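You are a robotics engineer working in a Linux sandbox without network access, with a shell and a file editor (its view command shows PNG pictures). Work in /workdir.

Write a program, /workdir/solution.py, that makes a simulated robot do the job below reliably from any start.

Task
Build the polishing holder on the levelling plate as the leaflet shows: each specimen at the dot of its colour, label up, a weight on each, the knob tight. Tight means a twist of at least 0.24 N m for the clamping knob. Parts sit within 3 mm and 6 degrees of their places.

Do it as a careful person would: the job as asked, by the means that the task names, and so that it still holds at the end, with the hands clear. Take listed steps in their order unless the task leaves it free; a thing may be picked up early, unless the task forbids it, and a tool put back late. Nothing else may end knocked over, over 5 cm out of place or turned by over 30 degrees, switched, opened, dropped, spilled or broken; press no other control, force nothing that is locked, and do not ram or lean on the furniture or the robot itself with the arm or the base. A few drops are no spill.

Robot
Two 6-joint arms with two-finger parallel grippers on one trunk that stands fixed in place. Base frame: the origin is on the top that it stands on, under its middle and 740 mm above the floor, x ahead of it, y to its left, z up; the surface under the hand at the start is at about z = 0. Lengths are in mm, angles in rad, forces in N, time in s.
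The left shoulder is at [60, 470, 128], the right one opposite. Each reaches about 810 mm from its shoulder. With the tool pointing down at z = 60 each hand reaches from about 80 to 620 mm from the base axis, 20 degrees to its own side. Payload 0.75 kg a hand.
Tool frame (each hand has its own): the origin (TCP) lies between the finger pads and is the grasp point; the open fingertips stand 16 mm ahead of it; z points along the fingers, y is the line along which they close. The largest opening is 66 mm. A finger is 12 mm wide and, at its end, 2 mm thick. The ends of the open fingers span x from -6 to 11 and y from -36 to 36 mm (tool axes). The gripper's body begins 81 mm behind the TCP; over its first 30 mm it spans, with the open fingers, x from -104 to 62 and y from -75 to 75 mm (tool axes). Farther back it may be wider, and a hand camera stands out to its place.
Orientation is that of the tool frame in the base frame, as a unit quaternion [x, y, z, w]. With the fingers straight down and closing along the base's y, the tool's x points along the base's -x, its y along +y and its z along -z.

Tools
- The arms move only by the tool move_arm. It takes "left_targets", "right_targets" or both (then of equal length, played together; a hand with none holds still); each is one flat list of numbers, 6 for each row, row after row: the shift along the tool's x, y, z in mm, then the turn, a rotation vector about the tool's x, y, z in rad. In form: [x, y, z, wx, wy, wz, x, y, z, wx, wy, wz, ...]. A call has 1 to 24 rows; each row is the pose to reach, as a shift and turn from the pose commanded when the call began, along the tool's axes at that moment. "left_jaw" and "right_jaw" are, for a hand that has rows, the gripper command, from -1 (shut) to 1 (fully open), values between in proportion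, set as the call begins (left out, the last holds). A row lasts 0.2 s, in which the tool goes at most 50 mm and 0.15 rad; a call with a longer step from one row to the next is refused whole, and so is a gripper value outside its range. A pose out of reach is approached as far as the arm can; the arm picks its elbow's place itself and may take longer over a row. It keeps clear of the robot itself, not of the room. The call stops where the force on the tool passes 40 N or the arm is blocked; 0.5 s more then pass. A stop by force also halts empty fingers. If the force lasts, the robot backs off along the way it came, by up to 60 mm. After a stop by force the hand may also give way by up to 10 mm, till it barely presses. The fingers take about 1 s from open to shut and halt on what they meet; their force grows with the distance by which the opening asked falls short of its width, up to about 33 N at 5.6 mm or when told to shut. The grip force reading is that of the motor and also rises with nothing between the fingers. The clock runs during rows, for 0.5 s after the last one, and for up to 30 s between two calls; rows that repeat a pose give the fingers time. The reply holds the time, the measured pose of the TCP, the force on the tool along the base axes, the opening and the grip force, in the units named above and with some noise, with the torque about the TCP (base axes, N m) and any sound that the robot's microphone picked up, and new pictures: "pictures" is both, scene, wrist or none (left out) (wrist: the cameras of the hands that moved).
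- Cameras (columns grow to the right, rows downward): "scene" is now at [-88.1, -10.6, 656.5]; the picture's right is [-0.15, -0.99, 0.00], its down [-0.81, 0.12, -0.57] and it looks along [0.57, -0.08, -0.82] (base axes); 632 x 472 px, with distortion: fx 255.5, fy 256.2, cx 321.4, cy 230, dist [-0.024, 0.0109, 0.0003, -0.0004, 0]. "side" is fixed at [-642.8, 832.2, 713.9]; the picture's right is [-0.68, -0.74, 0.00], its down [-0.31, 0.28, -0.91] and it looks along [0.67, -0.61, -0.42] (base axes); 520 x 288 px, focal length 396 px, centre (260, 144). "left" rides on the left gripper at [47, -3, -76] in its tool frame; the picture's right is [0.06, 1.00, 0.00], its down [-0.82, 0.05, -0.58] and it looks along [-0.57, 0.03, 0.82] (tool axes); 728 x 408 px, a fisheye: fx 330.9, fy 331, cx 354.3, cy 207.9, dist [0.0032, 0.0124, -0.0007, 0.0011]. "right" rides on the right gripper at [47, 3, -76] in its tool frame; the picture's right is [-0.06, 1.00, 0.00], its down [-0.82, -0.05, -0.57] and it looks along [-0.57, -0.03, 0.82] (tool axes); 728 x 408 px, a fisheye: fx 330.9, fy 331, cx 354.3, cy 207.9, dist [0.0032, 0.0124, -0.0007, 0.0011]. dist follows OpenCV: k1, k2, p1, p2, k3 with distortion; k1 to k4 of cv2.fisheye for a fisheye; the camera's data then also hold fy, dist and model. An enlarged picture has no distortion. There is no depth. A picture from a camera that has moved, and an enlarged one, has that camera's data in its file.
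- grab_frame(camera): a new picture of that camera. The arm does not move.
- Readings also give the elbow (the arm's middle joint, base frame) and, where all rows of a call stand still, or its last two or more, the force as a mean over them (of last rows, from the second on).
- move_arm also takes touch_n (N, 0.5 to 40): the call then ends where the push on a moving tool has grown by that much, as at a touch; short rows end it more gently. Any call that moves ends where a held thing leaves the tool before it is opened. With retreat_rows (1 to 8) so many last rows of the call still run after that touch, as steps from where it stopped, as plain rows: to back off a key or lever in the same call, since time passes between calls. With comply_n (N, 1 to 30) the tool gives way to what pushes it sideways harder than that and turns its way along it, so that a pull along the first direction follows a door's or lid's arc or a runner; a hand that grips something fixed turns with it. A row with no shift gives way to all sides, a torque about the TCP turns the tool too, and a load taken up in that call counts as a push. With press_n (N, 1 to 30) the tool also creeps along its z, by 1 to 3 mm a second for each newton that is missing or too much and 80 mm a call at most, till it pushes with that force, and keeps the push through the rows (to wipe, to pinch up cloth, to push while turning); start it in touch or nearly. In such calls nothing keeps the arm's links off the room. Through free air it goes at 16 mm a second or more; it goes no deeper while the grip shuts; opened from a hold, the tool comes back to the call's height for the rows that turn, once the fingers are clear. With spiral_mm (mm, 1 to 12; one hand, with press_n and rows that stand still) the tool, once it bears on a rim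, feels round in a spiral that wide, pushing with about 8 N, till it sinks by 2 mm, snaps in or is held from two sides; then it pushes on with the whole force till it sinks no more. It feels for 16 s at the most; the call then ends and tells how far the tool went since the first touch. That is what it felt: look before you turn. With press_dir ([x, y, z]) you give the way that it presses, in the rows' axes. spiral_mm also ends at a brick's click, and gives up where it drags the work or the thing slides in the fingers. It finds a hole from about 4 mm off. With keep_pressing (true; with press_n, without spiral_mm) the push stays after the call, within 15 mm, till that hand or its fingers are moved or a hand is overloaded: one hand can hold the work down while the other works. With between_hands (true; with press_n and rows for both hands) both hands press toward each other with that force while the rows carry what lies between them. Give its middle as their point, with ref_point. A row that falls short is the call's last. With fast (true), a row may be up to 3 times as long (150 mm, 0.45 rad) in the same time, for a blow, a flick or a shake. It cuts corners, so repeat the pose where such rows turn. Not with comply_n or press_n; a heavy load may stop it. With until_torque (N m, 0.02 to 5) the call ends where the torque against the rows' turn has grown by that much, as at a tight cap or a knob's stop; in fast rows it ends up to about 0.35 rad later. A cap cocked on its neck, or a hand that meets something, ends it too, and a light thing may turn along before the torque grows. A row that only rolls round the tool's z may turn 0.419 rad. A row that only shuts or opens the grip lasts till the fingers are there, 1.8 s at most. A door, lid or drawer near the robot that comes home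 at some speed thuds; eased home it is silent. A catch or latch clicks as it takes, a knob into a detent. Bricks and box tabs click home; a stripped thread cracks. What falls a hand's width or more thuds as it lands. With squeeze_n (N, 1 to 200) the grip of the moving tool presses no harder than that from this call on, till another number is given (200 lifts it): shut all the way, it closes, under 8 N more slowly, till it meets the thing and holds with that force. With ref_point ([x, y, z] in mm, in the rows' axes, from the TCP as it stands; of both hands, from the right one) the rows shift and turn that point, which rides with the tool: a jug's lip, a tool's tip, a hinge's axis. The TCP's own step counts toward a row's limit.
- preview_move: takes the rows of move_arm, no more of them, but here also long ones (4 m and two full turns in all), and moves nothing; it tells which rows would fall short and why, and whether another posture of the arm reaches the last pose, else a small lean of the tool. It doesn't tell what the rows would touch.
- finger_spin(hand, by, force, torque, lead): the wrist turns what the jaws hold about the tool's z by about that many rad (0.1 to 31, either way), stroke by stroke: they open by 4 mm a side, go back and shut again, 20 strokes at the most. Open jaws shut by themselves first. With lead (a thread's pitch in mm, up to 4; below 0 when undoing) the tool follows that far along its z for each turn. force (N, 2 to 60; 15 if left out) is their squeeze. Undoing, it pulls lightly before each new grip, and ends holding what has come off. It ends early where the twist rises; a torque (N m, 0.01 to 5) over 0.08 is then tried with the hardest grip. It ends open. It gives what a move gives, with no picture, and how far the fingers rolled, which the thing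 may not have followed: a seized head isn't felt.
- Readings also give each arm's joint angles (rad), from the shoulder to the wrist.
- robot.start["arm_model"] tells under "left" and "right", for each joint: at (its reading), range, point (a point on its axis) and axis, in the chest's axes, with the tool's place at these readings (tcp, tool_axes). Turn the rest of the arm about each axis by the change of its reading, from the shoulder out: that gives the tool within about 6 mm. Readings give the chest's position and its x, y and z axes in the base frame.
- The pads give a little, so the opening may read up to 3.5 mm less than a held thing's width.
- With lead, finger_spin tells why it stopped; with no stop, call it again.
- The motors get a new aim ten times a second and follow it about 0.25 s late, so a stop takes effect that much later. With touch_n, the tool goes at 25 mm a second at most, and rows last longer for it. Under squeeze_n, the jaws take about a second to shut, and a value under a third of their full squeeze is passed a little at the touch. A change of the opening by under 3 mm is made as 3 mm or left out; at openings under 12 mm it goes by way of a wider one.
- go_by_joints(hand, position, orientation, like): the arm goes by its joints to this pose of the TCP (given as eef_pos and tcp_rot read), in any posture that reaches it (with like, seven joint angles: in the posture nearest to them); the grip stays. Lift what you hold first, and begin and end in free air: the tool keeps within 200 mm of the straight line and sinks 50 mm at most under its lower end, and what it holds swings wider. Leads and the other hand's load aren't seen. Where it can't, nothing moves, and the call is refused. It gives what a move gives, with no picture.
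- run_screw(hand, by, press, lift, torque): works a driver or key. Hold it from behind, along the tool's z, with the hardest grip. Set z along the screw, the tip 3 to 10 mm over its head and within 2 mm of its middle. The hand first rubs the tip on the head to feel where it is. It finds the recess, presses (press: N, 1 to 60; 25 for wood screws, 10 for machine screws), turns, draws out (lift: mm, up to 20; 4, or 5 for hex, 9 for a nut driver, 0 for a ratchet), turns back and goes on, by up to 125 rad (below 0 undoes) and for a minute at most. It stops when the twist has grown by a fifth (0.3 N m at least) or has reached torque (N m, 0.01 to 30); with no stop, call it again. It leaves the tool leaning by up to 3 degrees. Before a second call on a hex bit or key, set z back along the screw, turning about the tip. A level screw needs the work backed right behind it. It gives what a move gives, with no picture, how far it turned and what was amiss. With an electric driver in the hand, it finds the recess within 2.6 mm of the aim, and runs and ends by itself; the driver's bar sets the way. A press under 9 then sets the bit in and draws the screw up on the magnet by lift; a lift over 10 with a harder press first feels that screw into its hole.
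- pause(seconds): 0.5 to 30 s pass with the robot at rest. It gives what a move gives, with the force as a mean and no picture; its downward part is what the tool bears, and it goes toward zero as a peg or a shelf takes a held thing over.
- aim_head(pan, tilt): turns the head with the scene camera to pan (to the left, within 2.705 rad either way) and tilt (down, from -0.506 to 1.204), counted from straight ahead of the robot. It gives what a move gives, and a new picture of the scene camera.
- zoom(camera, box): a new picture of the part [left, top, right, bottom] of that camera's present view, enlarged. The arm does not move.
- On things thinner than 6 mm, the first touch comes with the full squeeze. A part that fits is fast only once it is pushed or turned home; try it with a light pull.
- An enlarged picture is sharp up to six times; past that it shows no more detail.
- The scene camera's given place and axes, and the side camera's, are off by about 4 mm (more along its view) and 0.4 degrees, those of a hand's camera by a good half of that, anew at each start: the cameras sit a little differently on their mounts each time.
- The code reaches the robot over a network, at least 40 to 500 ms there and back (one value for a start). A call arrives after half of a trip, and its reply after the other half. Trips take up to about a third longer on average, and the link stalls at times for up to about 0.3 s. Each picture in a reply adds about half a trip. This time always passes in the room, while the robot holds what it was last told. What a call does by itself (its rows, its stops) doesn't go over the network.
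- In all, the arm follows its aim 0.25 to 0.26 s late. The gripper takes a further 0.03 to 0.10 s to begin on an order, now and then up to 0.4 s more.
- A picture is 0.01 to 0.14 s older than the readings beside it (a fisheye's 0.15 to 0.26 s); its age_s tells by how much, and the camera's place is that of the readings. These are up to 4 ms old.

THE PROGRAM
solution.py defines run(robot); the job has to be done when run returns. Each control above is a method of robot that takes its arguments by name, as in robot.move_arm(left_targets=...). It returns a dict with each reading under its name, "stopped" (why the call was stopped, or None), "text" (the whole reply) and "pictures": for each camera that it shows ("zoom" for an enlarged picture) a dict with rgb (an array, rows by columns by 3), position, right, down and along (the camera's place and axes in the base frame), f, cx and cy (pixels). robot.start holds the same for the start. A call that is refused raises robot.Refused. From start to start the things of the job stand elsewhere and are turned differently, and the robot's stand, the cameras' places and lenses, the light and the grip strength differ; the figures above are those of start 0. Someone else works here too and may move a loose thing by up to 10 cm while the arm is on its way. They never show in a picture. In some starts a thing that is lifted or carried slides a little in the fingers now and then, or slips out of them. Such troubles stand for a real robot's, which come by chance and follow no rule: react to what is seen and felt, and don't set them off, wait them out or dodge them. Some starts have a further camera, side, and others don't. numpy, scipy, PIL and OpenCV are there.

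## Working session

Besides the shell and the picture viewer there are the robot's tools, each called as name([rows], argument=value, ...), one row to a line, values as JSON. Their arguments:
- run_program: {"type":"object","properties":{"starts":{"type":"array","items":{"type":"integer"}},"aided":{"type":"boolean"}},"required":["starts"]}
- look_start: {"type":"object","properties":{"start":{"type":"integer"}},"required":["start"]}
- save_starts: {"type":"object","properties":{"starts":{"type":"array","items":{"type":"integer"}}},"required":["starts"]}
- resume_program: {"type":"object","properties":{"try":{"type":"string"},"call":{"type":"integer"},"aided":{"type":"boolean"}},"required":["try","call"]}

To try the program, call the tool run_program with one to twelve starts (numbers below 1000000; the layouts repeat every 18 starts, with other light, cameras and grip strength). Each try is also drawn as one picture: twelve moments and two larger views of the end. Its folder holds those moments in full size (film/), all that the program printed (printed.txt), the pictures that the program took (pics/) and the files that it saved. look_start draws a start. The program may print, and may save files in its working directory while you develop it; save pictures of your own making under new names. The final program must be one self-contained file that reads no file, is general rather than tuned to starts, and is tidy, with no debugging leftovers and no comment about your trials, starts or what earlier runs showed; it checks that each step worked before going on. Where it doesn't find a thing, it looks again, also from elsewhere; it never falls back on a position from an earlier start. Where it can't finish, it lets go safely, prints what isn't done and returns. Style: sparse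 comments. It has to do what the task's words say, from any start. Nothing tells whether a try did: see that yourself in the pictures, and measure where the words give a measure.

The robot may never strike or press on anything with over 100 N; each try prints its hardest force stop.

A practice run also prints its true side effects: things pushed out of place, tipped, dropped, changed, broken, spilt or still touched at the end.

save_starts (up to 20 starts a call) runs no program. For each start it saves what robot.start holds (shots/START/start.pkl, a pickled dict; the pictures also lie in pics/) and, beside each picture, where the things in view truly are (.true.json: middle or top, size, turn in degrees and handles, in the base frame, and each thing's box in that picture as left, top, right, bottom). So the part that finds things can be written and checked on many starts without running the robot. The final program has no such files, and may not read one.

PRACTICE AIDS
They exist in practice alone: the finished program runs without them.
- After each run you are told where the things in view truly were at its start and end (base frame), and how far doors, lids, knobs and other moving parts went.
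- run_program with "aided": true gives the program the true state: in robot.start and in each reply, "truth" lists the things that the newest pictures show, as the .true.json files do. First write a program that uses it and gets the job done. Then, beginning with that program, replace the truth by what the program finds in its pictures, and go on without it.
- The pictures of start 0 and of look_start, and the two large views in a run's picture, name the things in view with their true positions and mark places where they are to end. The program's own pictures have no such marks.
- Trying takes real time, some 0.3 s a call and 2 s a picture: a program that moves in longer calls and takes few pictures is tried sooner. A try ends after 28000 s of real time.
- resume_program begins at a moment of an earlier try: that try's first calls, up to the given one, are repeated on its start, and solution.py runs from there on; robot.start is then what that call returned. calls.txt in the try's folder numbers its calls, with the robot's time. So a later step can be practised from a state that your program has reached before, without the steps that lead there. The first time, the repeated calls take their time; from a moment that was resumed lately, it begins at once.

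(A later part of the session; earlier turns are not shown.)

```bash
cd /workdir && ls && wc -l src/* && cat src/a_base.py src/b_shape.py
```

```text
an1.py
build.py
dev.py
e1.py
e2.py
e3.py
e4.py
exp0.py
kin0.py
m1.py
m2.py
m3.py
m4.py
meas.py
mont.py
pics
runs
shots
solution.py
src
start0
t1.py
t2.py
v
   95 src/a_base.py
  147 src/b_shape.py
  239 src/c_view.py
  184 src/d_arm.py
  220 src/e_bench.py
    9 src/z_trace.py
  894 total
"""Builds the polishing holder: disc, specimens, ring, guide disc, knob, weights."""
import cv2
import numpy as np
from numpy.linalg import inv, norm
from scipy.optimize import linear_sum_assignment
from scipy.spatial.transform import Rotation

UP = np.array([0.0, 0.0, 1.0])
SIXTHS = np.radians(60 * np.arange(6))


class Failed(Exception):
    """A step did not work out."""


# ---------------------------------------------------------------- geometry

def unit(v):
    return np.asarray(v, float) / max(norm(v), 1e-9)


def turn(vector):
    return cv2.Rodrigues(np.asarray(vector, float))[0]


def turn_vector(rotation):
    return Rotation.from_matrix(rotation).as_rotvec()


def about_y(angle):
    c, s = np.cos(angle), np.sin(angle)
    return np.array([[c, 0, s], [0, 1, 0], [-s, 0, c]])


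def about_z(angle):
    c, s = np.cos(angle), np.sin(angle)
    return np.array([[c, -s, 0], [s, c, 0], [0, 0, 1]])


def frame(rotation=None, origin=(0, 0, 0)):
    pose = np.eye(4)
    if rotation is not None:
        pose[:3, :3] = rotation
    pose[:3, 3] = origin
    return pose


def shifted(pose, shift):
    return frame(pose[:3, :3], pose[:3, 3] + shift)


def spun(pose, angle):
    return pose @ frame(about_z(angle))


def difference(pose, origin):
    return np.r_[pose[:3, 3] - origin[:3, 3], turn_vector(pose[:3, :3] @ origin[:3, :3].T)]


def advanced(pose, step):
    return frame(turn(step[3:]) @ pose[:3, :3], pose[:3, 3] + step[:3])


def apply(pose, points):
    return np.asarray(points, float) @ pose[:3, :3].T + pose[:3, 3]


def angle_between(a, b):
    return np.arctan2(norm(np.cross(a, b)), np.dot(a, b))


def swing(a, b):
    """The shortest turn that takes direction a to direction b."""
    axis = np.cross(a, b)
    if norm(axis) < 1e-9:
        axis = np.cross(a, [0.6, 0.8, 0.0])
    return turn(unit(axis) * angle_between(a, b))


def heading(pose):
    return np.arctan2(pose[1, 0], pose[0, 0])


def tilt(pose):
    return angle_between(pose[:3, 2], UP)


def wrap(angle, period=2 * np.pi):
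    return (angle + period / 2) % period - period / 2


def around(radius, angles, z=0.0):
    return np.stack([radius * np.cos(angles), radius * np.sin(angles), z + 0 * angles], -1)


# ---------------------------------------------------------------- shapes

def segment(start, end, fractions):
    """Points along a straight edge, with their tangents."""
    start, end = np.asarray(start, float), np.asarray(end, float)
    return start + np.outer(fractions, end - start), np.tile(unit(end - start), (len(fractions), 1))


def joined(pieces):
    return tuple(np.vstack(column) for column in zip(*pieces))


class Shape:
    """Upright cylinders (x, y, radius, bottom, top) and visible circles (x, y, radius, z)."""

    def __init__(self, solids, circles=(), flanks=()):
        self.solids = np.array(solids, float)
        self.circles, self.flanks = circles, flanks
        self.radius = (np.hypot(*self.solids[:, :2].T) + self.solids[:, 2]).max()
        self.size = np.hypot(self.radius, abs(self.solids[:, 3:]).max())
        self.skin, self.flesh = (
            np.vstack([around(radius - inset, np.arange(16) * np.pi / 8, z) + [x, y, 0]
                       for x, y, radius, bottom, top in solids for z in (bottom + inset, top - inset)])
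            for inset in (0, 2.5))

    def hides(self, points, eye, grow=0.0):
        hidden = np.zeros(len(points), bool)
        way = eye - points
        a = np.maximum((way[:, :2] ** 2).sum(1), 1e-9)
        rise = np.where(abs(way[:, 2]) < 1e-6, 1e-6, way[:, 2])
        for x, y, radius, bottom, top in self.solids:
            off = points[:, :2] - [x, y]
            b = (off * way[:, :2]).sum(1)
            room = b * b - a * ((off ** 2).sum(1) - (radius + grow) ** 2)
            root = np.sqrt(np.maximum(room, 0))
            t0, t1 = (bottom - grow - points[:, 2]) / rise, (top + grow - points[:, 2]) / rise
            enter = np.maximum(np.maximum((-b - root) / a, np.minimum(t0, t1)), 0)
            leave = np.minimum(np.minimum((-b + root) / a, np.maximum(t0, t1)), 1)
            hidden |= (room > 0) & (leave > enter)
        return hidden

    def outline(self, eye):
        """Points and tangents of the edges that are seen from eye."""
        pieces = []
        for x, y, radius, z in self.circles:
            angles = np.linspace(0, 2 * np.pi, int(12 * radius ** 0.5), endpoint=False)
            pieces.append((around(radius, angles, z) + [x, y, 0], around(1, angles + np.pi / 2)))
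        distance = np.hypot(eye[0], eye[1])
        for radius, bottom, top in self.flanks:
            for side in (-1, 1) if distance > 1.2 * radius else ():
                angle = np.arctan2(eye[1], eye[0]) + side * np.arccos(radius / distance)
                slope = np.sin(angle_between(eye, UP))
                count = int((top - bottom) * slope / 2) + 1
                pieces.append(segment(around(radius, angle, bottom), around(radius, angle, top),
                                      (np.arange(count) + 1) / (count + 1)))
        points, tangents = joined(pieces)
        seen = ~self.hides(points, eye, -0.3)
        return points[seen], tangents[seen]

    def distance(self, points):
        """From each point to the nearest solid; negative inside."""
        s = self.solids[:, None, :]
        across = np.hypot(points[:, 0] - s[..., 0], points[:, 1] - s[..., 1]) - s[..., 2]
        along = np.maximum(s[..., 3] - points[:, 2], points[:, 2] - s[..., 4])
        outside = np.hypot(np.maximum(across, 0), np.maximum(along, 0))
        return (outside + np.minimum(np.maximum(across, along), 0)).min(0)


class Block:
    def __init__(self, *sides):
        self.half = np.array(sides) / 2
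        self.radius, self.size = self.half[:2].min(), norm(self.half)
        self.skin = self.half * [(x, y, z) for z in (1, -1)
                                 for x, y in ((1, 1), (1, -1), (-1, -1), (-1, 1))]
        self.flesh = self.half * [(x, y, 1) for x in (-0.7, 0.7) for y in np.linspace(-0.95, 0.95, 20)]

    def hides(self, points, eye, grow=0.0):
        way = np.where(abs(eye - points) < 1e-6, 1e-6, eye - points)
        t0, t1 = (-self.half - grow - points) / way, (self.half + grow - points) / way
        return np.minimum(t0, t1).max(1).clip(min=0) < np.maximum(t0, t1).min(1).clip(max=1)

    def outline(self, eye):
        corners = self.skin[:4]
        return joined(segment(a, b, np.linspace(0.1, 0.9, int(8 + norm(a - b) / 8)))
                      for a, b in zip(corners, np.roll(corners, 1, 0)))

    def distance(self, points):
        beyond = abs(points) - self.half
        return norm(np.maximum(beyond, 0), axis=1) + np.minimum(beyond.max(1), 0)


class Gripper:
    """The gripper at one opening, in the tool frame: balls that wrap it, and its fingers' edges."""

    SECTIONS = [(16, -1.5, 8, 0, 2.5), (8, -4, 10, 0.5, 6), (0, -6.5, 11.5, 1, 9.5),
                (-10, -10, 13.5, 2, 14), (-20, -14, 15.5, 3, 18), (-30, -19, 18, 3.5, 23),
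                (-40, -23, 22, 4.5, 26.5), (-52, -28, 31, 5.5, 29), (-65, -21, 21, 6, 29)]
    BODY = ([(x, y, -90, 20) for x in (-10, 10) for y in range(-64, 65, 16)]
            + [(x, y, z, 20) for x, z in ((-35, -100), (-55, -128), (-80, -112), (-100, -112),
                                          (-105, -128), (20, -120)) for y in (-14, 14)]
            + [(48, 0, -82, 19)] + [(0, 0, z, 55) for z in (-170, -205)])
    radius = 40.0

    def __init__(self, width):
        self.sides = [(np.array([0, side * width / 2, 0]), np.array([1, side, 1])) for side in (-1, 1)]
        finger = np.array([(x, y, z) for z, x0, x1, y0, y1 in self.SECTIONS
                           for x in (x0, (x0 + x1) / 2, x1) for y in (y0, y1)])
        self.fingers = [base + finger * mirror for base, mirror in self.sides]
        self.points = np.vstack(self.fingers + [np.array(self.BODY)[:, :3]])
        self.margins = np.r_[np.tile((16 - finger[:, 2]) / 30, 2), np.array(self.BODY)[:, 3]]

    def outline(self, eye):
        edges = [((8.15, 3.05, 14.8), (15.2, 17.8, -20), np.linspace(0.04, 0.8, 24)),
                 ((-1.3, -0.1, 14.9), (-19.4, 4.5, -40), np.linspace(0.04, 0.6, 24)),
                 ((8.15, -0.1, 14.8), (-1.3, -0.1, 14.9), np.linspace(0.25, 0.75, 8))]
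        return joined(segment(base + mirror * a, base + mirror * b, fractions)
                      for base, mirror in self.sides for a, b, fractions in edges)


def centred(*circles):
    return [(0, 0, radius, z) for radius, z in circles]


def sixfold(at, radius, z):
    return [(x, y, radius, z) for x, y, _ in around(at, SIXTHS)]


def turned(solids, circles):
    """A shape from stacked cylinders (radius, bottom, top)."""
    return Shape([(0, 0) + solid for solid in solids], circles, solids)


# Sizes in mm. A loose part has its origin in its middle; the plate has it on its top face.
PITCH_RADIUS, DOT_RADIUS, PLATE_HEIGHT, MAT_HEIGHT = 56.0, 86.0, 20.0, 8.0
PLATE = Shape([(0, 0, 93, -12, 0), (0, 0, 10.4, 0, 57), (0, 0, 4, 57, 70)],
              centred((93, 0)) + sixfold(DOT_RADIUS, 6, 0))
DISC = Shape([(0, 0, 78, -12, -2), (0, 0, 16, -2, 12)],
             centred((78, -2), (16, 12)) + sixfold(PITCH_RADIUS, 17.5, -2))
GUIDE = Shape([(0, 0, 68, -11, -3), (0, 0, 16, -3, 11)],
              centred((68, -3), (16, 11)) + sixfold(PITCH_RADIUS, 5.4, -4))
SPECIMEN = turned([(16, -12, 12)], centred((16, 11.6), (16, -11.6)))
RING = turned([(17, -6, 6)], centred((17, 5.4), (17, -5.4), (10.9, 6), (10.9, -6)))
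KNOB = turned([(17, -3, 9), (10, -9, -3)], centred((16.8, 8.6), (16.8, -3), (6.4, 9), (4.1, 9), (10, -9)))
WEIGHT = turned([(12, -1, 23), (5, -23, -1)], centred((12, 21.5), (10.5, 23), (12, -1), (5, -22.5)))
RACK = Block(26, 184, 22)
```

```bash
cd /workdir && cat src/c_view.py
```

```text
# ---------------------------------------------------------------- pictures

# Ranges of hue, saturation and value, once the mat has been brought to MAT_COLOUR.
MAT_COLOUR = np.array([178.0, 205.0, 176.0])
COLOURS = {
    "red": ((340, 11), (0.45, 1), (0.12, 9)), "orange": ((11, 33), (0.4, 1), (0.15, 9)),
    "yellow": ((35, 78), (0.48, 1), (0.12, 9)), "tan": ((20, 68), (0.15, 0.48), (0.25, 9)),
    "green": ((110, 168), (0.42, 1), (0.12, 9)), "blue": ((212, 250), (0.55, 1), (0.15, 9)),
    "black": ((0, 360), (0, 0.6), (0, 0.3)), "white": ((0, 360), (0, 0.1), (0.42, 9)),
    "grey": ((185, 250), (0.1, 0.3), (0.25, 0.68)), "mat": ((85, 145), (0.09, 0.25), (0.45, 9)),
}


def camera_pose(picture):
    axes = np.array([picture["right"], picture["down"], picture["along"]], float).T
    return frame(Rotation.from_matrix(axes).as_matrix(), picture["position"])


class View:
    """An enlarged picture with its camera's pose in the frame of choice."""

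    def __init__(self, picture, pose, gain=1.0):
        self.rgb = np.ascontiguousarray(picture["rgb"], np.uint8)
        self.pose, self.eye = pose, pose[:3, 3]
        self.f, self.centre = picture["f"], np.array([picture["cx"], picture["cy"]]) - 0.5
        self.height, self.width = self.rgb.shape[:2]
        self.tone = cv2.GaussianBlur(16 * np.sqrt(self.rgb.astype(np.float32) + 8), (0, 0), 1.0)
        self.free = np.ones(self.rgb.shape[:2], np.uint8)
        self.gain, self.responses, self.masks = gain, {}, {}

    def project(self, points):
        local = (np.asarray(points, float) - self.eye) @ self.pose[:3, :3]
        return local[..., :2] / np.maximum(local[..., 2:], 1.0) * self.f + self.centre

    def ray(self, pixels):
        flat = (np.asarray(pixels, float) - self.centre) / self.f
        return np.concatenate([flat, np.ones_like(flat[..., :1])], -1) @ self.pose[:3, :3].T

    def on_level(self, pixels, z):
        way = self.ray(pixels)
        return self.eye + way * (z - self.eye[2]) / way[..., 2:]

    def scale(self, point):
        """Pixels to a millimetre at that point."""
        return self.f / max((point - self.eye) @ self.pose[:3, 2], 20.0)

    def shows(self, pixels):
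        u, v = np.round(np.moveaxis(pixels, -1, 0)).astype(int)
        inside = (u >= 3) & (v >= 3) & (u < self.width - 3) & (v < self.height - 3)
        return inside & (self.free[v * inside, u * inside] > 0)

    def sample(self, image, pixels):
        grid = np.atleast_2d(pixels).astype(np.float32).reshape(len(pixels), -1, 2)
        values = cv2.remap(image, grid, None, cv2.INTER_LINEAR, borderMode=cv2.BORDER_REPLICATE)
        return values.reshape(pixels.shape[:-1] + image.shape[2:])

    def blank(self, mask, corners):
        """Clears a mask where a convex body shows."""
        hull = cv2.convexHull(np.clip(self.project(corners), -9000, 9000).astype(np.int32))
        cv2.fillConvexPoly(mask, hull, 0)

    def labelled(self, pose):
        """Whether a specimen's upper face has print on it."""
        grid = np.mgrid[-7:7.1:0.7, -7:7.1:0.7, 12:13].reshape(3, -1).T
        values = np.log(self.sample(self.rgb, self.project(apply(pose, grid))) + 15.0)
        return np.ptp(np.percentile(values, [5, 95], axis=0), axis=0).max() > 0.35

    def typical(self, points):
        """The median colour at those of the points that are in view."""
        pixels = self.project(points)
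        pixels = pixels[self.shows(pixels)]
        return np.median(self.sample(self.rgb, pixels), 0) + 1.0 if len(pixels) else np.ones(3)

    def mask(self, colour):
        if colour not in self.masks:
            even = cv2.blur(self.rgb, (3, 3)) * self.gain / 255
            hue, saturation, value = cv2.split(cv2.cvtColor(even.astype(np.float32), cv2.COLOR_RGB2HSV))
            (h0, h1), (s0, s1), (v0, v1) = COLOURS[colour]
            inside = (hue >= h0) & (hue <= h1) if h0 < h1 else (hue >= h0) | (hue <= h1)
            inside &= (saturation >= s0) & (saturation <= s1) & (value >= v0) & (value <= v1)
            self.masks[colour] = inside.astype(np.uint8)
        return self.masks[colour]

    def patches(self, colour, stroke):
        """The outlines of the patches of a colour, largest first, without thin strokes."""
        pen = np.ones((max(int(stroke), 2),) * 2, np.uint8)
        mask = cv2.morphologyEx(self.mask(colour) & self.free, cv2.MORPH_OPEN, pen)
        outlines = cv2.findContours(mask, cv2.RETR_EXTERNAL, cv2.CHAIN_APPROX_NONE)[0]
        return sorted(outlines, key=cv2.contourArea, reverse=True)

    def fill(self, shape, pose, colour):
        """The share of the shape that shows the colour."""
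        pixels = self.project(apply(pose, shape.flesh))
        pixels = pixels[self.shows(pixels)]
        return self.sample(self.mask(colour), pixels).mean() if len(pixels) > 5 else 0.0

    def contour(self, shape, pose, others=()):
        """The shape's visible edge points, their pixels and their normals in the picture."""
        points, tangents = shape.outline(apply(inv(pose), self.eye))
        points, tangents = apply(pose, points), tangents @ pose[:3, :3].T
        pixels = self.project(points)
        seen = self.shows(pixels)
        for other, place in others:
            back = inv(place)
            seen &= ~other.hides(apply(back, points), apply(back, self.eye), 1.0)
        along = self.project(points + 0.1 * tangents) - pixels
        along /= np.maximum(norm(along, axis=1, keepdims=True), 1e-9)
        return points[seen], pixels[seen], (along[:, ::-1] * [1, -1])[seen]

    def edges(self, pixels, normals, reach):
        """For each pixel, the offset and strength of the likeliest edge along its normal."""
        step = max(0.5, reach / 16)
        gap = max(1, int(round(0.9 / step)))
        offsets = np.arange(-np.ceil(reach / step) - gap - 1, np.ceil(reach / step) + gap + 2) * step
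        line = pixels[:, None] + offsets[:, None] * normals[:, None]
        along = (normals[:, ::-1] * [1, -1])[:, None]
        rows = [self.sample(self.tone, line + k * along) for k in (-2.5, 0, 2.5)]
        profile = sum(rows) / 3
        slope = norm(profile[:, 2 * gap:] - profile[:, :-2 * gap], axis=2)
        slant = norm(rows[2] - rows[0], axis=2)[:, gap:-gap]
        offsets = offsets[gap + 1:-gap - 1]
        before, here, after = slope[:, :-2], slope[:, 1:-1], slope[:, 2:]
        peak = (here >= before) & (here >= after) & (here > 0.7 * slant[:, 1:-1])
        merit = peak * np.sqrt(here) * np.exp(-0.8 * (offsets / reach) ** 2)
        k = merit.argmax(1)
        a, b, c, good = (m[np.arange(len(k)), k] for m in (before, here, after, peak))
        fine = np.clip(0.5 * (a - c) / np.minimum(a - 2 * b + c, -1e-6), -0.5, 0.5)
        return offsets[k] + step * fine, b * good

    def shrunk(self, image, shrink):
        padded = np.pad(image.astype(np.float32), [(0, shrink)] * 2 + [(0, 0)] * (image.ndim - 2), "edge")
        return cv2.resize(padded, None, fx=1 / shrink, fy=1 / shrink, interpolation=cv2.INTER_AREA)

    def response(self, shrink):
        """How well an edge of each of eight directions shows, on a coarser grid."""
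        if shrink not in self.responses:
            small = self.shrunk(self.tone, shrink)
            gx, gy = (cv2.Sobel(small, cv2.CV_32F, *d) / 4 for d in ((1, 0), (0, 1)))
            xx, xy, yy = (gx * gx).sum(2), (gx * gy).sum(2), (gy * gy).sum(2)
            maps = []
            for angle in np.arange(8) * np.pi / 8:
                c, s = np.cos(angle), np.sin(angle)
                across = np.maximum(c * c * xx + 2 * c * s * xy + s * s * yy, 0)
                net = np.sqrt(across) - 1.5 * np.sqrt(np.maximum(xx + yy - across, 0)) - 2
                net = np.maximum(net, 0).astype(np.float32)
                maps.append(cv2.GaussianBlur(net / (net + 10), (0, 0), 0.8))
            self.responses[shrink] = maps
        return self.responses[shrink]


class Fit:
    """A pose, with the share of the outline that the picture bears out."""

    def __init__(self, pose, support=0.0, count=0):
        self.pose, self.support, self.count = pose, support, count


def refine(view, shape, pose, reach=3.0, slack=(10.0, 0.15), others=()):
    """Moves the pose till the outline lies on the picture's edges.

    reach is how far off the outline may be (mm); slack is how far (mm, rad) the pose may
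    stray from the given one.
    """
    prior, stiffness = pose, 1 / np.repeat(slack, 3) ** 2
    scale = view.scale(pose[:3, 3])
    finest = max(2.0, 0.5 * scale)
    for span in np.geomspace(max(reach * scale, finest), finest, 5).tolist() + [finest] * 2:
        points, pixels, normals = view.contour(shape, pose, others)
        if len(points) < 12:
            return Fit(pose)
        offsets, strengths = view.edges(pixels, normals, span)
        trust = strengths ** 2 / (strengths ** 2 + 25)
        local = (points - view.eye) @ view.pose[:3, :3]
        pull = np.c_[normals, -(normals * local[:, :2]).sum(1) / local[:, 2]]
        pull = (pull * view.f / local[:, 2:]) @ view.pose[:3, :3].T
        jacobian = np.c_[pull, np.cross(points - pose[:3, 3], pull)]
        stray = difference(pose, prior)
        step = np.zeros(6)
        for softness in np.array([1.0, 0.5, 0.3, 0.2, 0.2]) * span:
            weights = trust / (1 + ((offsets - jacobian @ step) / softness) ** 2) ** 2 / span ** 2
            lhs = (jacobian.T * weights) @ jacobian + np.diag(stiffness)
            step = np.linalg.solve(lhs, jacobian.T @ (weights * offsets) - stiffness * stray)
        pose = advanced(pose, step)
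    close = np.exp(-((offsets - jacobian @ step) / (0.5 * finest)) ** 2)
    return Fit(pose, float((trust * close).mean()), len(points))


def slide(view, shape, guesses, reach, others=(), colour=None, keep=3):
    """Slides each guess across the picture; returns those that then match it best."""
    scale = view.scale(guesses[0][:3, 3])
    shrink = max(1, int(round(scale * max(0.7, shape.radius / 70))))
    half = int(np.ceil(reach * scale / shrink))
    layers = view.response(shrink) + ([view.shrunk(view.mask(colour), shrink)] if colour else [])
    layers = [np.pad(layer, half + 1) for layer in layers]
    rows, columns = np.mgrid[-half:half + 1, -half:half + 1]
    nearness = 1 - 0.15 * (rows ** 2 + columns ** 2) / half ** 2

    def average(which, pixels):
        cells = np.round((pixels + 0.5) / shrink - 0.5).astype(int) + 1
        return sum(layers[k][v:v + 2 * half + 1, u:u + 2 * half + 1]
                   for k, (u, v) in zip(which, cells)) / max(len(cells), 1)

    found = []
    for pose in guesses:
        _, pixels, normals = view.contour(shape, pose, others)
        if len(pixels) < 12:
            continue
        directions = np.round(np.arctan2(normals[:, 1], normals[:, 0]) * 8 / np.pi).astype(int) % 8
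        total = average(directions, pixels) * nearness
        if colour:
            flesh = view.project(apply(pose, shape.flesh[::2]))
            total = total * (0.1 + average([8] * len(flesh), flesh[view.shows(flesh)]))
        v, u = np.unravel_index(total.argmax(), total.shape)
        middle = pose[:3, 3]
        old = view.ray(view.project(middle))
        new = view.ray(view.project(middle) + shrink * np.array([u - half, v - half]))
        found.append((total.max(), shifted(pose, (new - old) * norm(middle - view.eye) / norm(old))))
    return [pose for _, pose in sorted(found, key=lambda f: -f[0])[:keep]]


def match(view, shape, guesses, reach, slack, others=(), colour=None):
    """The best fit near any of the guesses."""
    fits = [refine(view, shape, guess, max(2.0, shape.radius / 25), slack, others)
            for guess in slide(view, shape, guesses, reach, others, colour, 3 + len(guesses) // 12)]
    for fit in fits if colour else ():
        fit.support *= min(1.0, 0.15 + view.fill(shape, fit.pose, colour))
    return max(fits, key=lambda fit: fit.support, default=Fit(guesses[0]))


def locate(view, shape, pose, reach, slack=(10.0, 0.15), others=(), colour=None, spins=(0.0,)):
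    """Finds a shape that is within about reach (mm) of the given pose."""
    way = unit(pose[:3, 3] - view.eye)
    stride = norm(pose[:3, 3] - view.eye) * max(0.02, 0.7 / shape.radius)
    count = int(min(reach, 1.5 * slack[0]) / stride + 0.5)
    guesses = [shifted(spun(pose, spin), way * stride * k)
               for k in range(-count, count + 1) for spin in spins]
    return match(view, shape, guesses, reach, slack, others, colour)
```

```bash
cd /workdir && cat src/d_arm.py src/z_trace.py
```

```text
# ---------------------------------------------------------------- arms

JOINTS = [0, 1, 3, 4, 5, 6]
OPENING = 66.0


class Chain:
    """The kinematics of one arm: waist, shoulder, elbow and a ball wrist."""

    def __init__(self, model, chest):
        at, point = np.array(model["at"])[JOINTS], np.array(model["point"])[JOINTS]
        self.start, self.limits = at, np.array(model["range"])[JOINTS]
        self.sense = np.sign(model["axis"][0][2])
        self.shoulder = point[1] + np.round(chest, 0)
        upper = about_z(-self.sense * at[0]) @ (point[2] - point[1])
        self.upper, self.bend = norm(upper), np.arctan2(upper[0], upper[2]) - at[1]
        self.fore, self.hand = norm(point[4] - point[2]), norm(model["tcp"] - point[4])

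    def pose(self, q):
        waist = about_z(self.sense * q[0])
        fore = waist @ about_y(q[1] + q[2])
        tool = fore @ about_z(self.sense * q[3]) @ about_y(q[4]) @ about_z(self.sense * q[5])
        elbow = self.shoulder + self.upper * (waist @ about_y(q[1] + self.bend))[:, 2]
        return frame(tool, elbow + self.fore * fore[:, 2] + self.hand * tool[:, 2])

    def joints(self, pose):
        """The angles for a pose, with the elbow up; out of reach, the elbow comes out straight."""
        x, y, z = pose[:3, 3] - self.hand * pose[:3, 2] - self.shoulder
        waist, out = np.arctan2(y, x), np.hypot(x, y)
        cosine = (out ** 2 + z ** 2 - self.upper ** 2 - self.fore ** 2) / (2 * self.upper * self.fore)
        fold = np.arccos(np.clip(cosine, -1, 1))
        lean = np.arctan2(out, z) - np.arctan2(self.fore * np.sin(fold),
                                               self.upper + self.fore * np.cos(fold))
        wrist = (about_z(waist) @ about_y(lean + fold)).T @ pose[:3, :3]
        return np.array([self.sense * waist, lean - self.bend, fold + self.bend,
                         self.sense * np.arctan2(wrist[1, 2], wrist[0, 2]),
                         np.arccos(np.clip(wrist[2, 2], -1, 1)),
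                         self.sense * np.arctan2(wrist[2, 1], -wrist[2, 0])])

    def jacobian(self, q):
        here = self.pose(q)
        return np.array([difference(self.pose(q + step), here) for step in 1e-5 * np.eye(6)]).T / 1e-5

    def friction(self, q):
        """The usual lag of each joint (rad); the shoulder's grows with the weight that it bears."""
        out = norm((self.pose(q)[:3, 3] - self.shoulder)[:2])
        return np.array([2.2, 2.5 + 0.0235 * out, 7.5, 2.0, 2.5, 1.8]) / 1000

    def room(self, q):
        """How far (rad) the joints are from their ends and from a straight elbow or wrist."""
        ends = np.minimum(q - self.limits[:, 0], self.limits[:, 1] - q).min()
        return min(ends, q[2] - self.bend - 0.3, q[4] - 0.2, 2.2 - abs(q[3]))


class Arm:
    """One arm. Its poses are true ones: the readings, corrected by what its camera has seen."""

    def __init__(self, link, side):
        start = link.robot.start
        self.link, self.side = link, side
        self.chain = Chain(start["arm_model"][side], start["chest position"])
        self.take_reading(start)
        self.command = self.chain.pose(self.read)
        self.lens = start["pictures"][side]
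        self.mount = inv(self.command) @ camera_pose(self.lens)
        self.error = np.zeros(9)
        self.doubt = np.diag(np.square([0.02, 0.02, 0.02, 0.04, 0.04, 0.04, 4, 4, 2]))
        self.drag = Drag()

    def pose_at(self, read):
        return shifted(self.chain.pose(read + self.error[:6]), self.error[6:])

    @property
    def pose(self):
        return self.pose_at(self.read)

    def joints(self, pose):
        return self.chain.joints(shifted(pose, -self.error[6:])) - self.error[:6]

    def correct(self, true_pose):
        """Takes in a sighted pose of the tool (a Kalman step on joint and base offsets)."""
        self.doubt += np.diag(np.square([0.002, 0.003, 0.003, 0.002, 0.003, 0.002, 0.7, 0.7, 0.7]))
        noise = np.diag(np.square([0.2, 0.2, 0.2, 0.002, 0.002, 0.002]))
        before = self.error
        for _ in range(3):
            slope = np.c_[self.chain.jacobian(self.read + self.error[:6]), np.eye(6)[:, :3]]
            gain = self.doubt @ slope.T @ inv(slope @ self.doubt @ slope.T + noise)
            miss = difference(true_pose, self.pose) + slope @ (self.error - before)
            self.error = before + gain @ miss
        self.doubt -= gain @ slope @ self.doubt

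    def take_reading(self, reply):
        """The joint readings are coarse; the position reading sharpens them."""
        q = np.array(reply[self.side + "_joint angles"])[JOINTS]
        rest = reply[self.side + "_eef_pos"] - self.chain.pose(q)[:3, 3]
        self.read = q + np.linalg.pinv(self.chain.jacobian(q)[:3], rcond=0.05) @ rest
        self.width = reply[self.side + "_width"]

    def send(self, commands, **options):
        """Plays commanded poses as rows. Returns whether they all ran."""
        poses = []
        for pose in commands:
            last = poses[-1] if poses else self.command
            step = difference(pose, last)
            count = int(max(norm(step[:3]) / 48, norm(step[3:]) / 0.145)) + 1
            poses += [advanced(last, step * k / count) for k in range(1, count + 1)]
        for first in range(0, len(poses), 24):
            part = [inv(self.command) @ pose for pose in poses[first:first + 24]]
            rows = [float(v) for p in part for v in np.r_[p[:3, 3], turn_vector(p[:3, :3])]]
            reply = self.link.call("move_arm", **{self.side + "_targets": rows}, **options)
            self.command = self.command @ part[-1]
            if reply["stopped"] or "out of reach" in reply["text"]:
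                self.restart()
                return False
        return True

    def restart(self):
        """After a stop the robot goes on from where the hand is."""
        self.command = self.chain.pose(self.read)
        self.drag.forget()

    def follow(self, path, free=True, **options):
        """Goes through joint angles, leading each joint by its drag. True if not stopped."""
        before, path = self.read, np.array(path)
        push, commands = np.zeros(6), []
        for q, step in zip(path, np.diff(np.vstack([before, path]), axis=0)):
            push = np.where(abs(step) > 0.0007 / np.sqrt(len(path)), np.sign(step), push)
            slope = push * self.chain.friction(q)
            commands.append(q + self.drag.lead(slope))
        if not self.send([self.chain.pose(q) for q in commands + commands[-1:]], **options):
            return False
        trace("follow", self.side, before, path, commands[-1], self.read, push, self.drag.state.copy())
        if free:
            self.drag.learn(slope, path[-1] - self.read, self.read - before)
        return True

    def settle(self, pose, within=0.7, tries=5):
        for _ in range(tries):
            miss = difference(pose, self.pose)
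            if norm(miss[:3]) < within and norm(miss[3:]) < 0.015 * within:
                return
            self.follow([self.joints(pose)])


class Drag:
    """Learns how far each soft joint trails its command: a sag plus a multiple of its friction."""

    def __init__(self):
        self.state = np.tile([0.0, 1.0], (6, 1))
        self.doubt = np.tile(np.diag([0.01 ** 2, 0.25 ** 2]), (6, 1, 1))

    def forget(self):
        self.doubt[:, 0, 0] += 0.01 ** 2

    def lead(self, friction):
        return self.state[:, 0] + self.state[:, 1] * friction

    def learn(self, friction, short, moved):
        self.doubt += np.diag([0.0006 ** 2 + (0.01 * min(norm(moved), 1)) ** 2, 0.03 ** 2])
        for j in np.flatnonzero(friction):
            if abs(moved[j]) > 0.001 or short[j] * np.sign(friction[j]) > 0.0007:
                slope = np.array([1, friction[j]])
                gain = self.doubt[j] @ slope / (slope @ self.doubt[j] @ slope + 0.001 ** 2)
                self.state[j] += gain * np.clip(short[j], -0.03, 0.03)
                self.doubt[j] -= np.outer(gain, slope @ self.doubt[j])
        self.state[:, 1] = np.clip(self.state[:, 1], 0.3, 2.5)


class Link:
    """The way to the robot; it hands each reply's readings to the arms."""

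    def __init__(self, robot):
        self.robot = robot
        self.arms = [Arm(self, side) for side in ("left", "right")]

    def call(self, name, **arguments):
        reply = getattr(self.robot, name)(**arguments)
        if "left_eef_pos" in reply:
            for arm in self.arms:
                arm.take_reading(reply)
        trace("call", name, arguments, reply)
        return reply


import pickle
TRACE = []
def trace(*items):
    if items[0] == "call":
        r = items[3]
        items = items[:3] + ({k: v for k, v in r.items() if k != "pictures"},)
    TRACE.append(items)
def save_trace():
    pickle.dump(TRACE, open("trace.pkl", "wb"))
```

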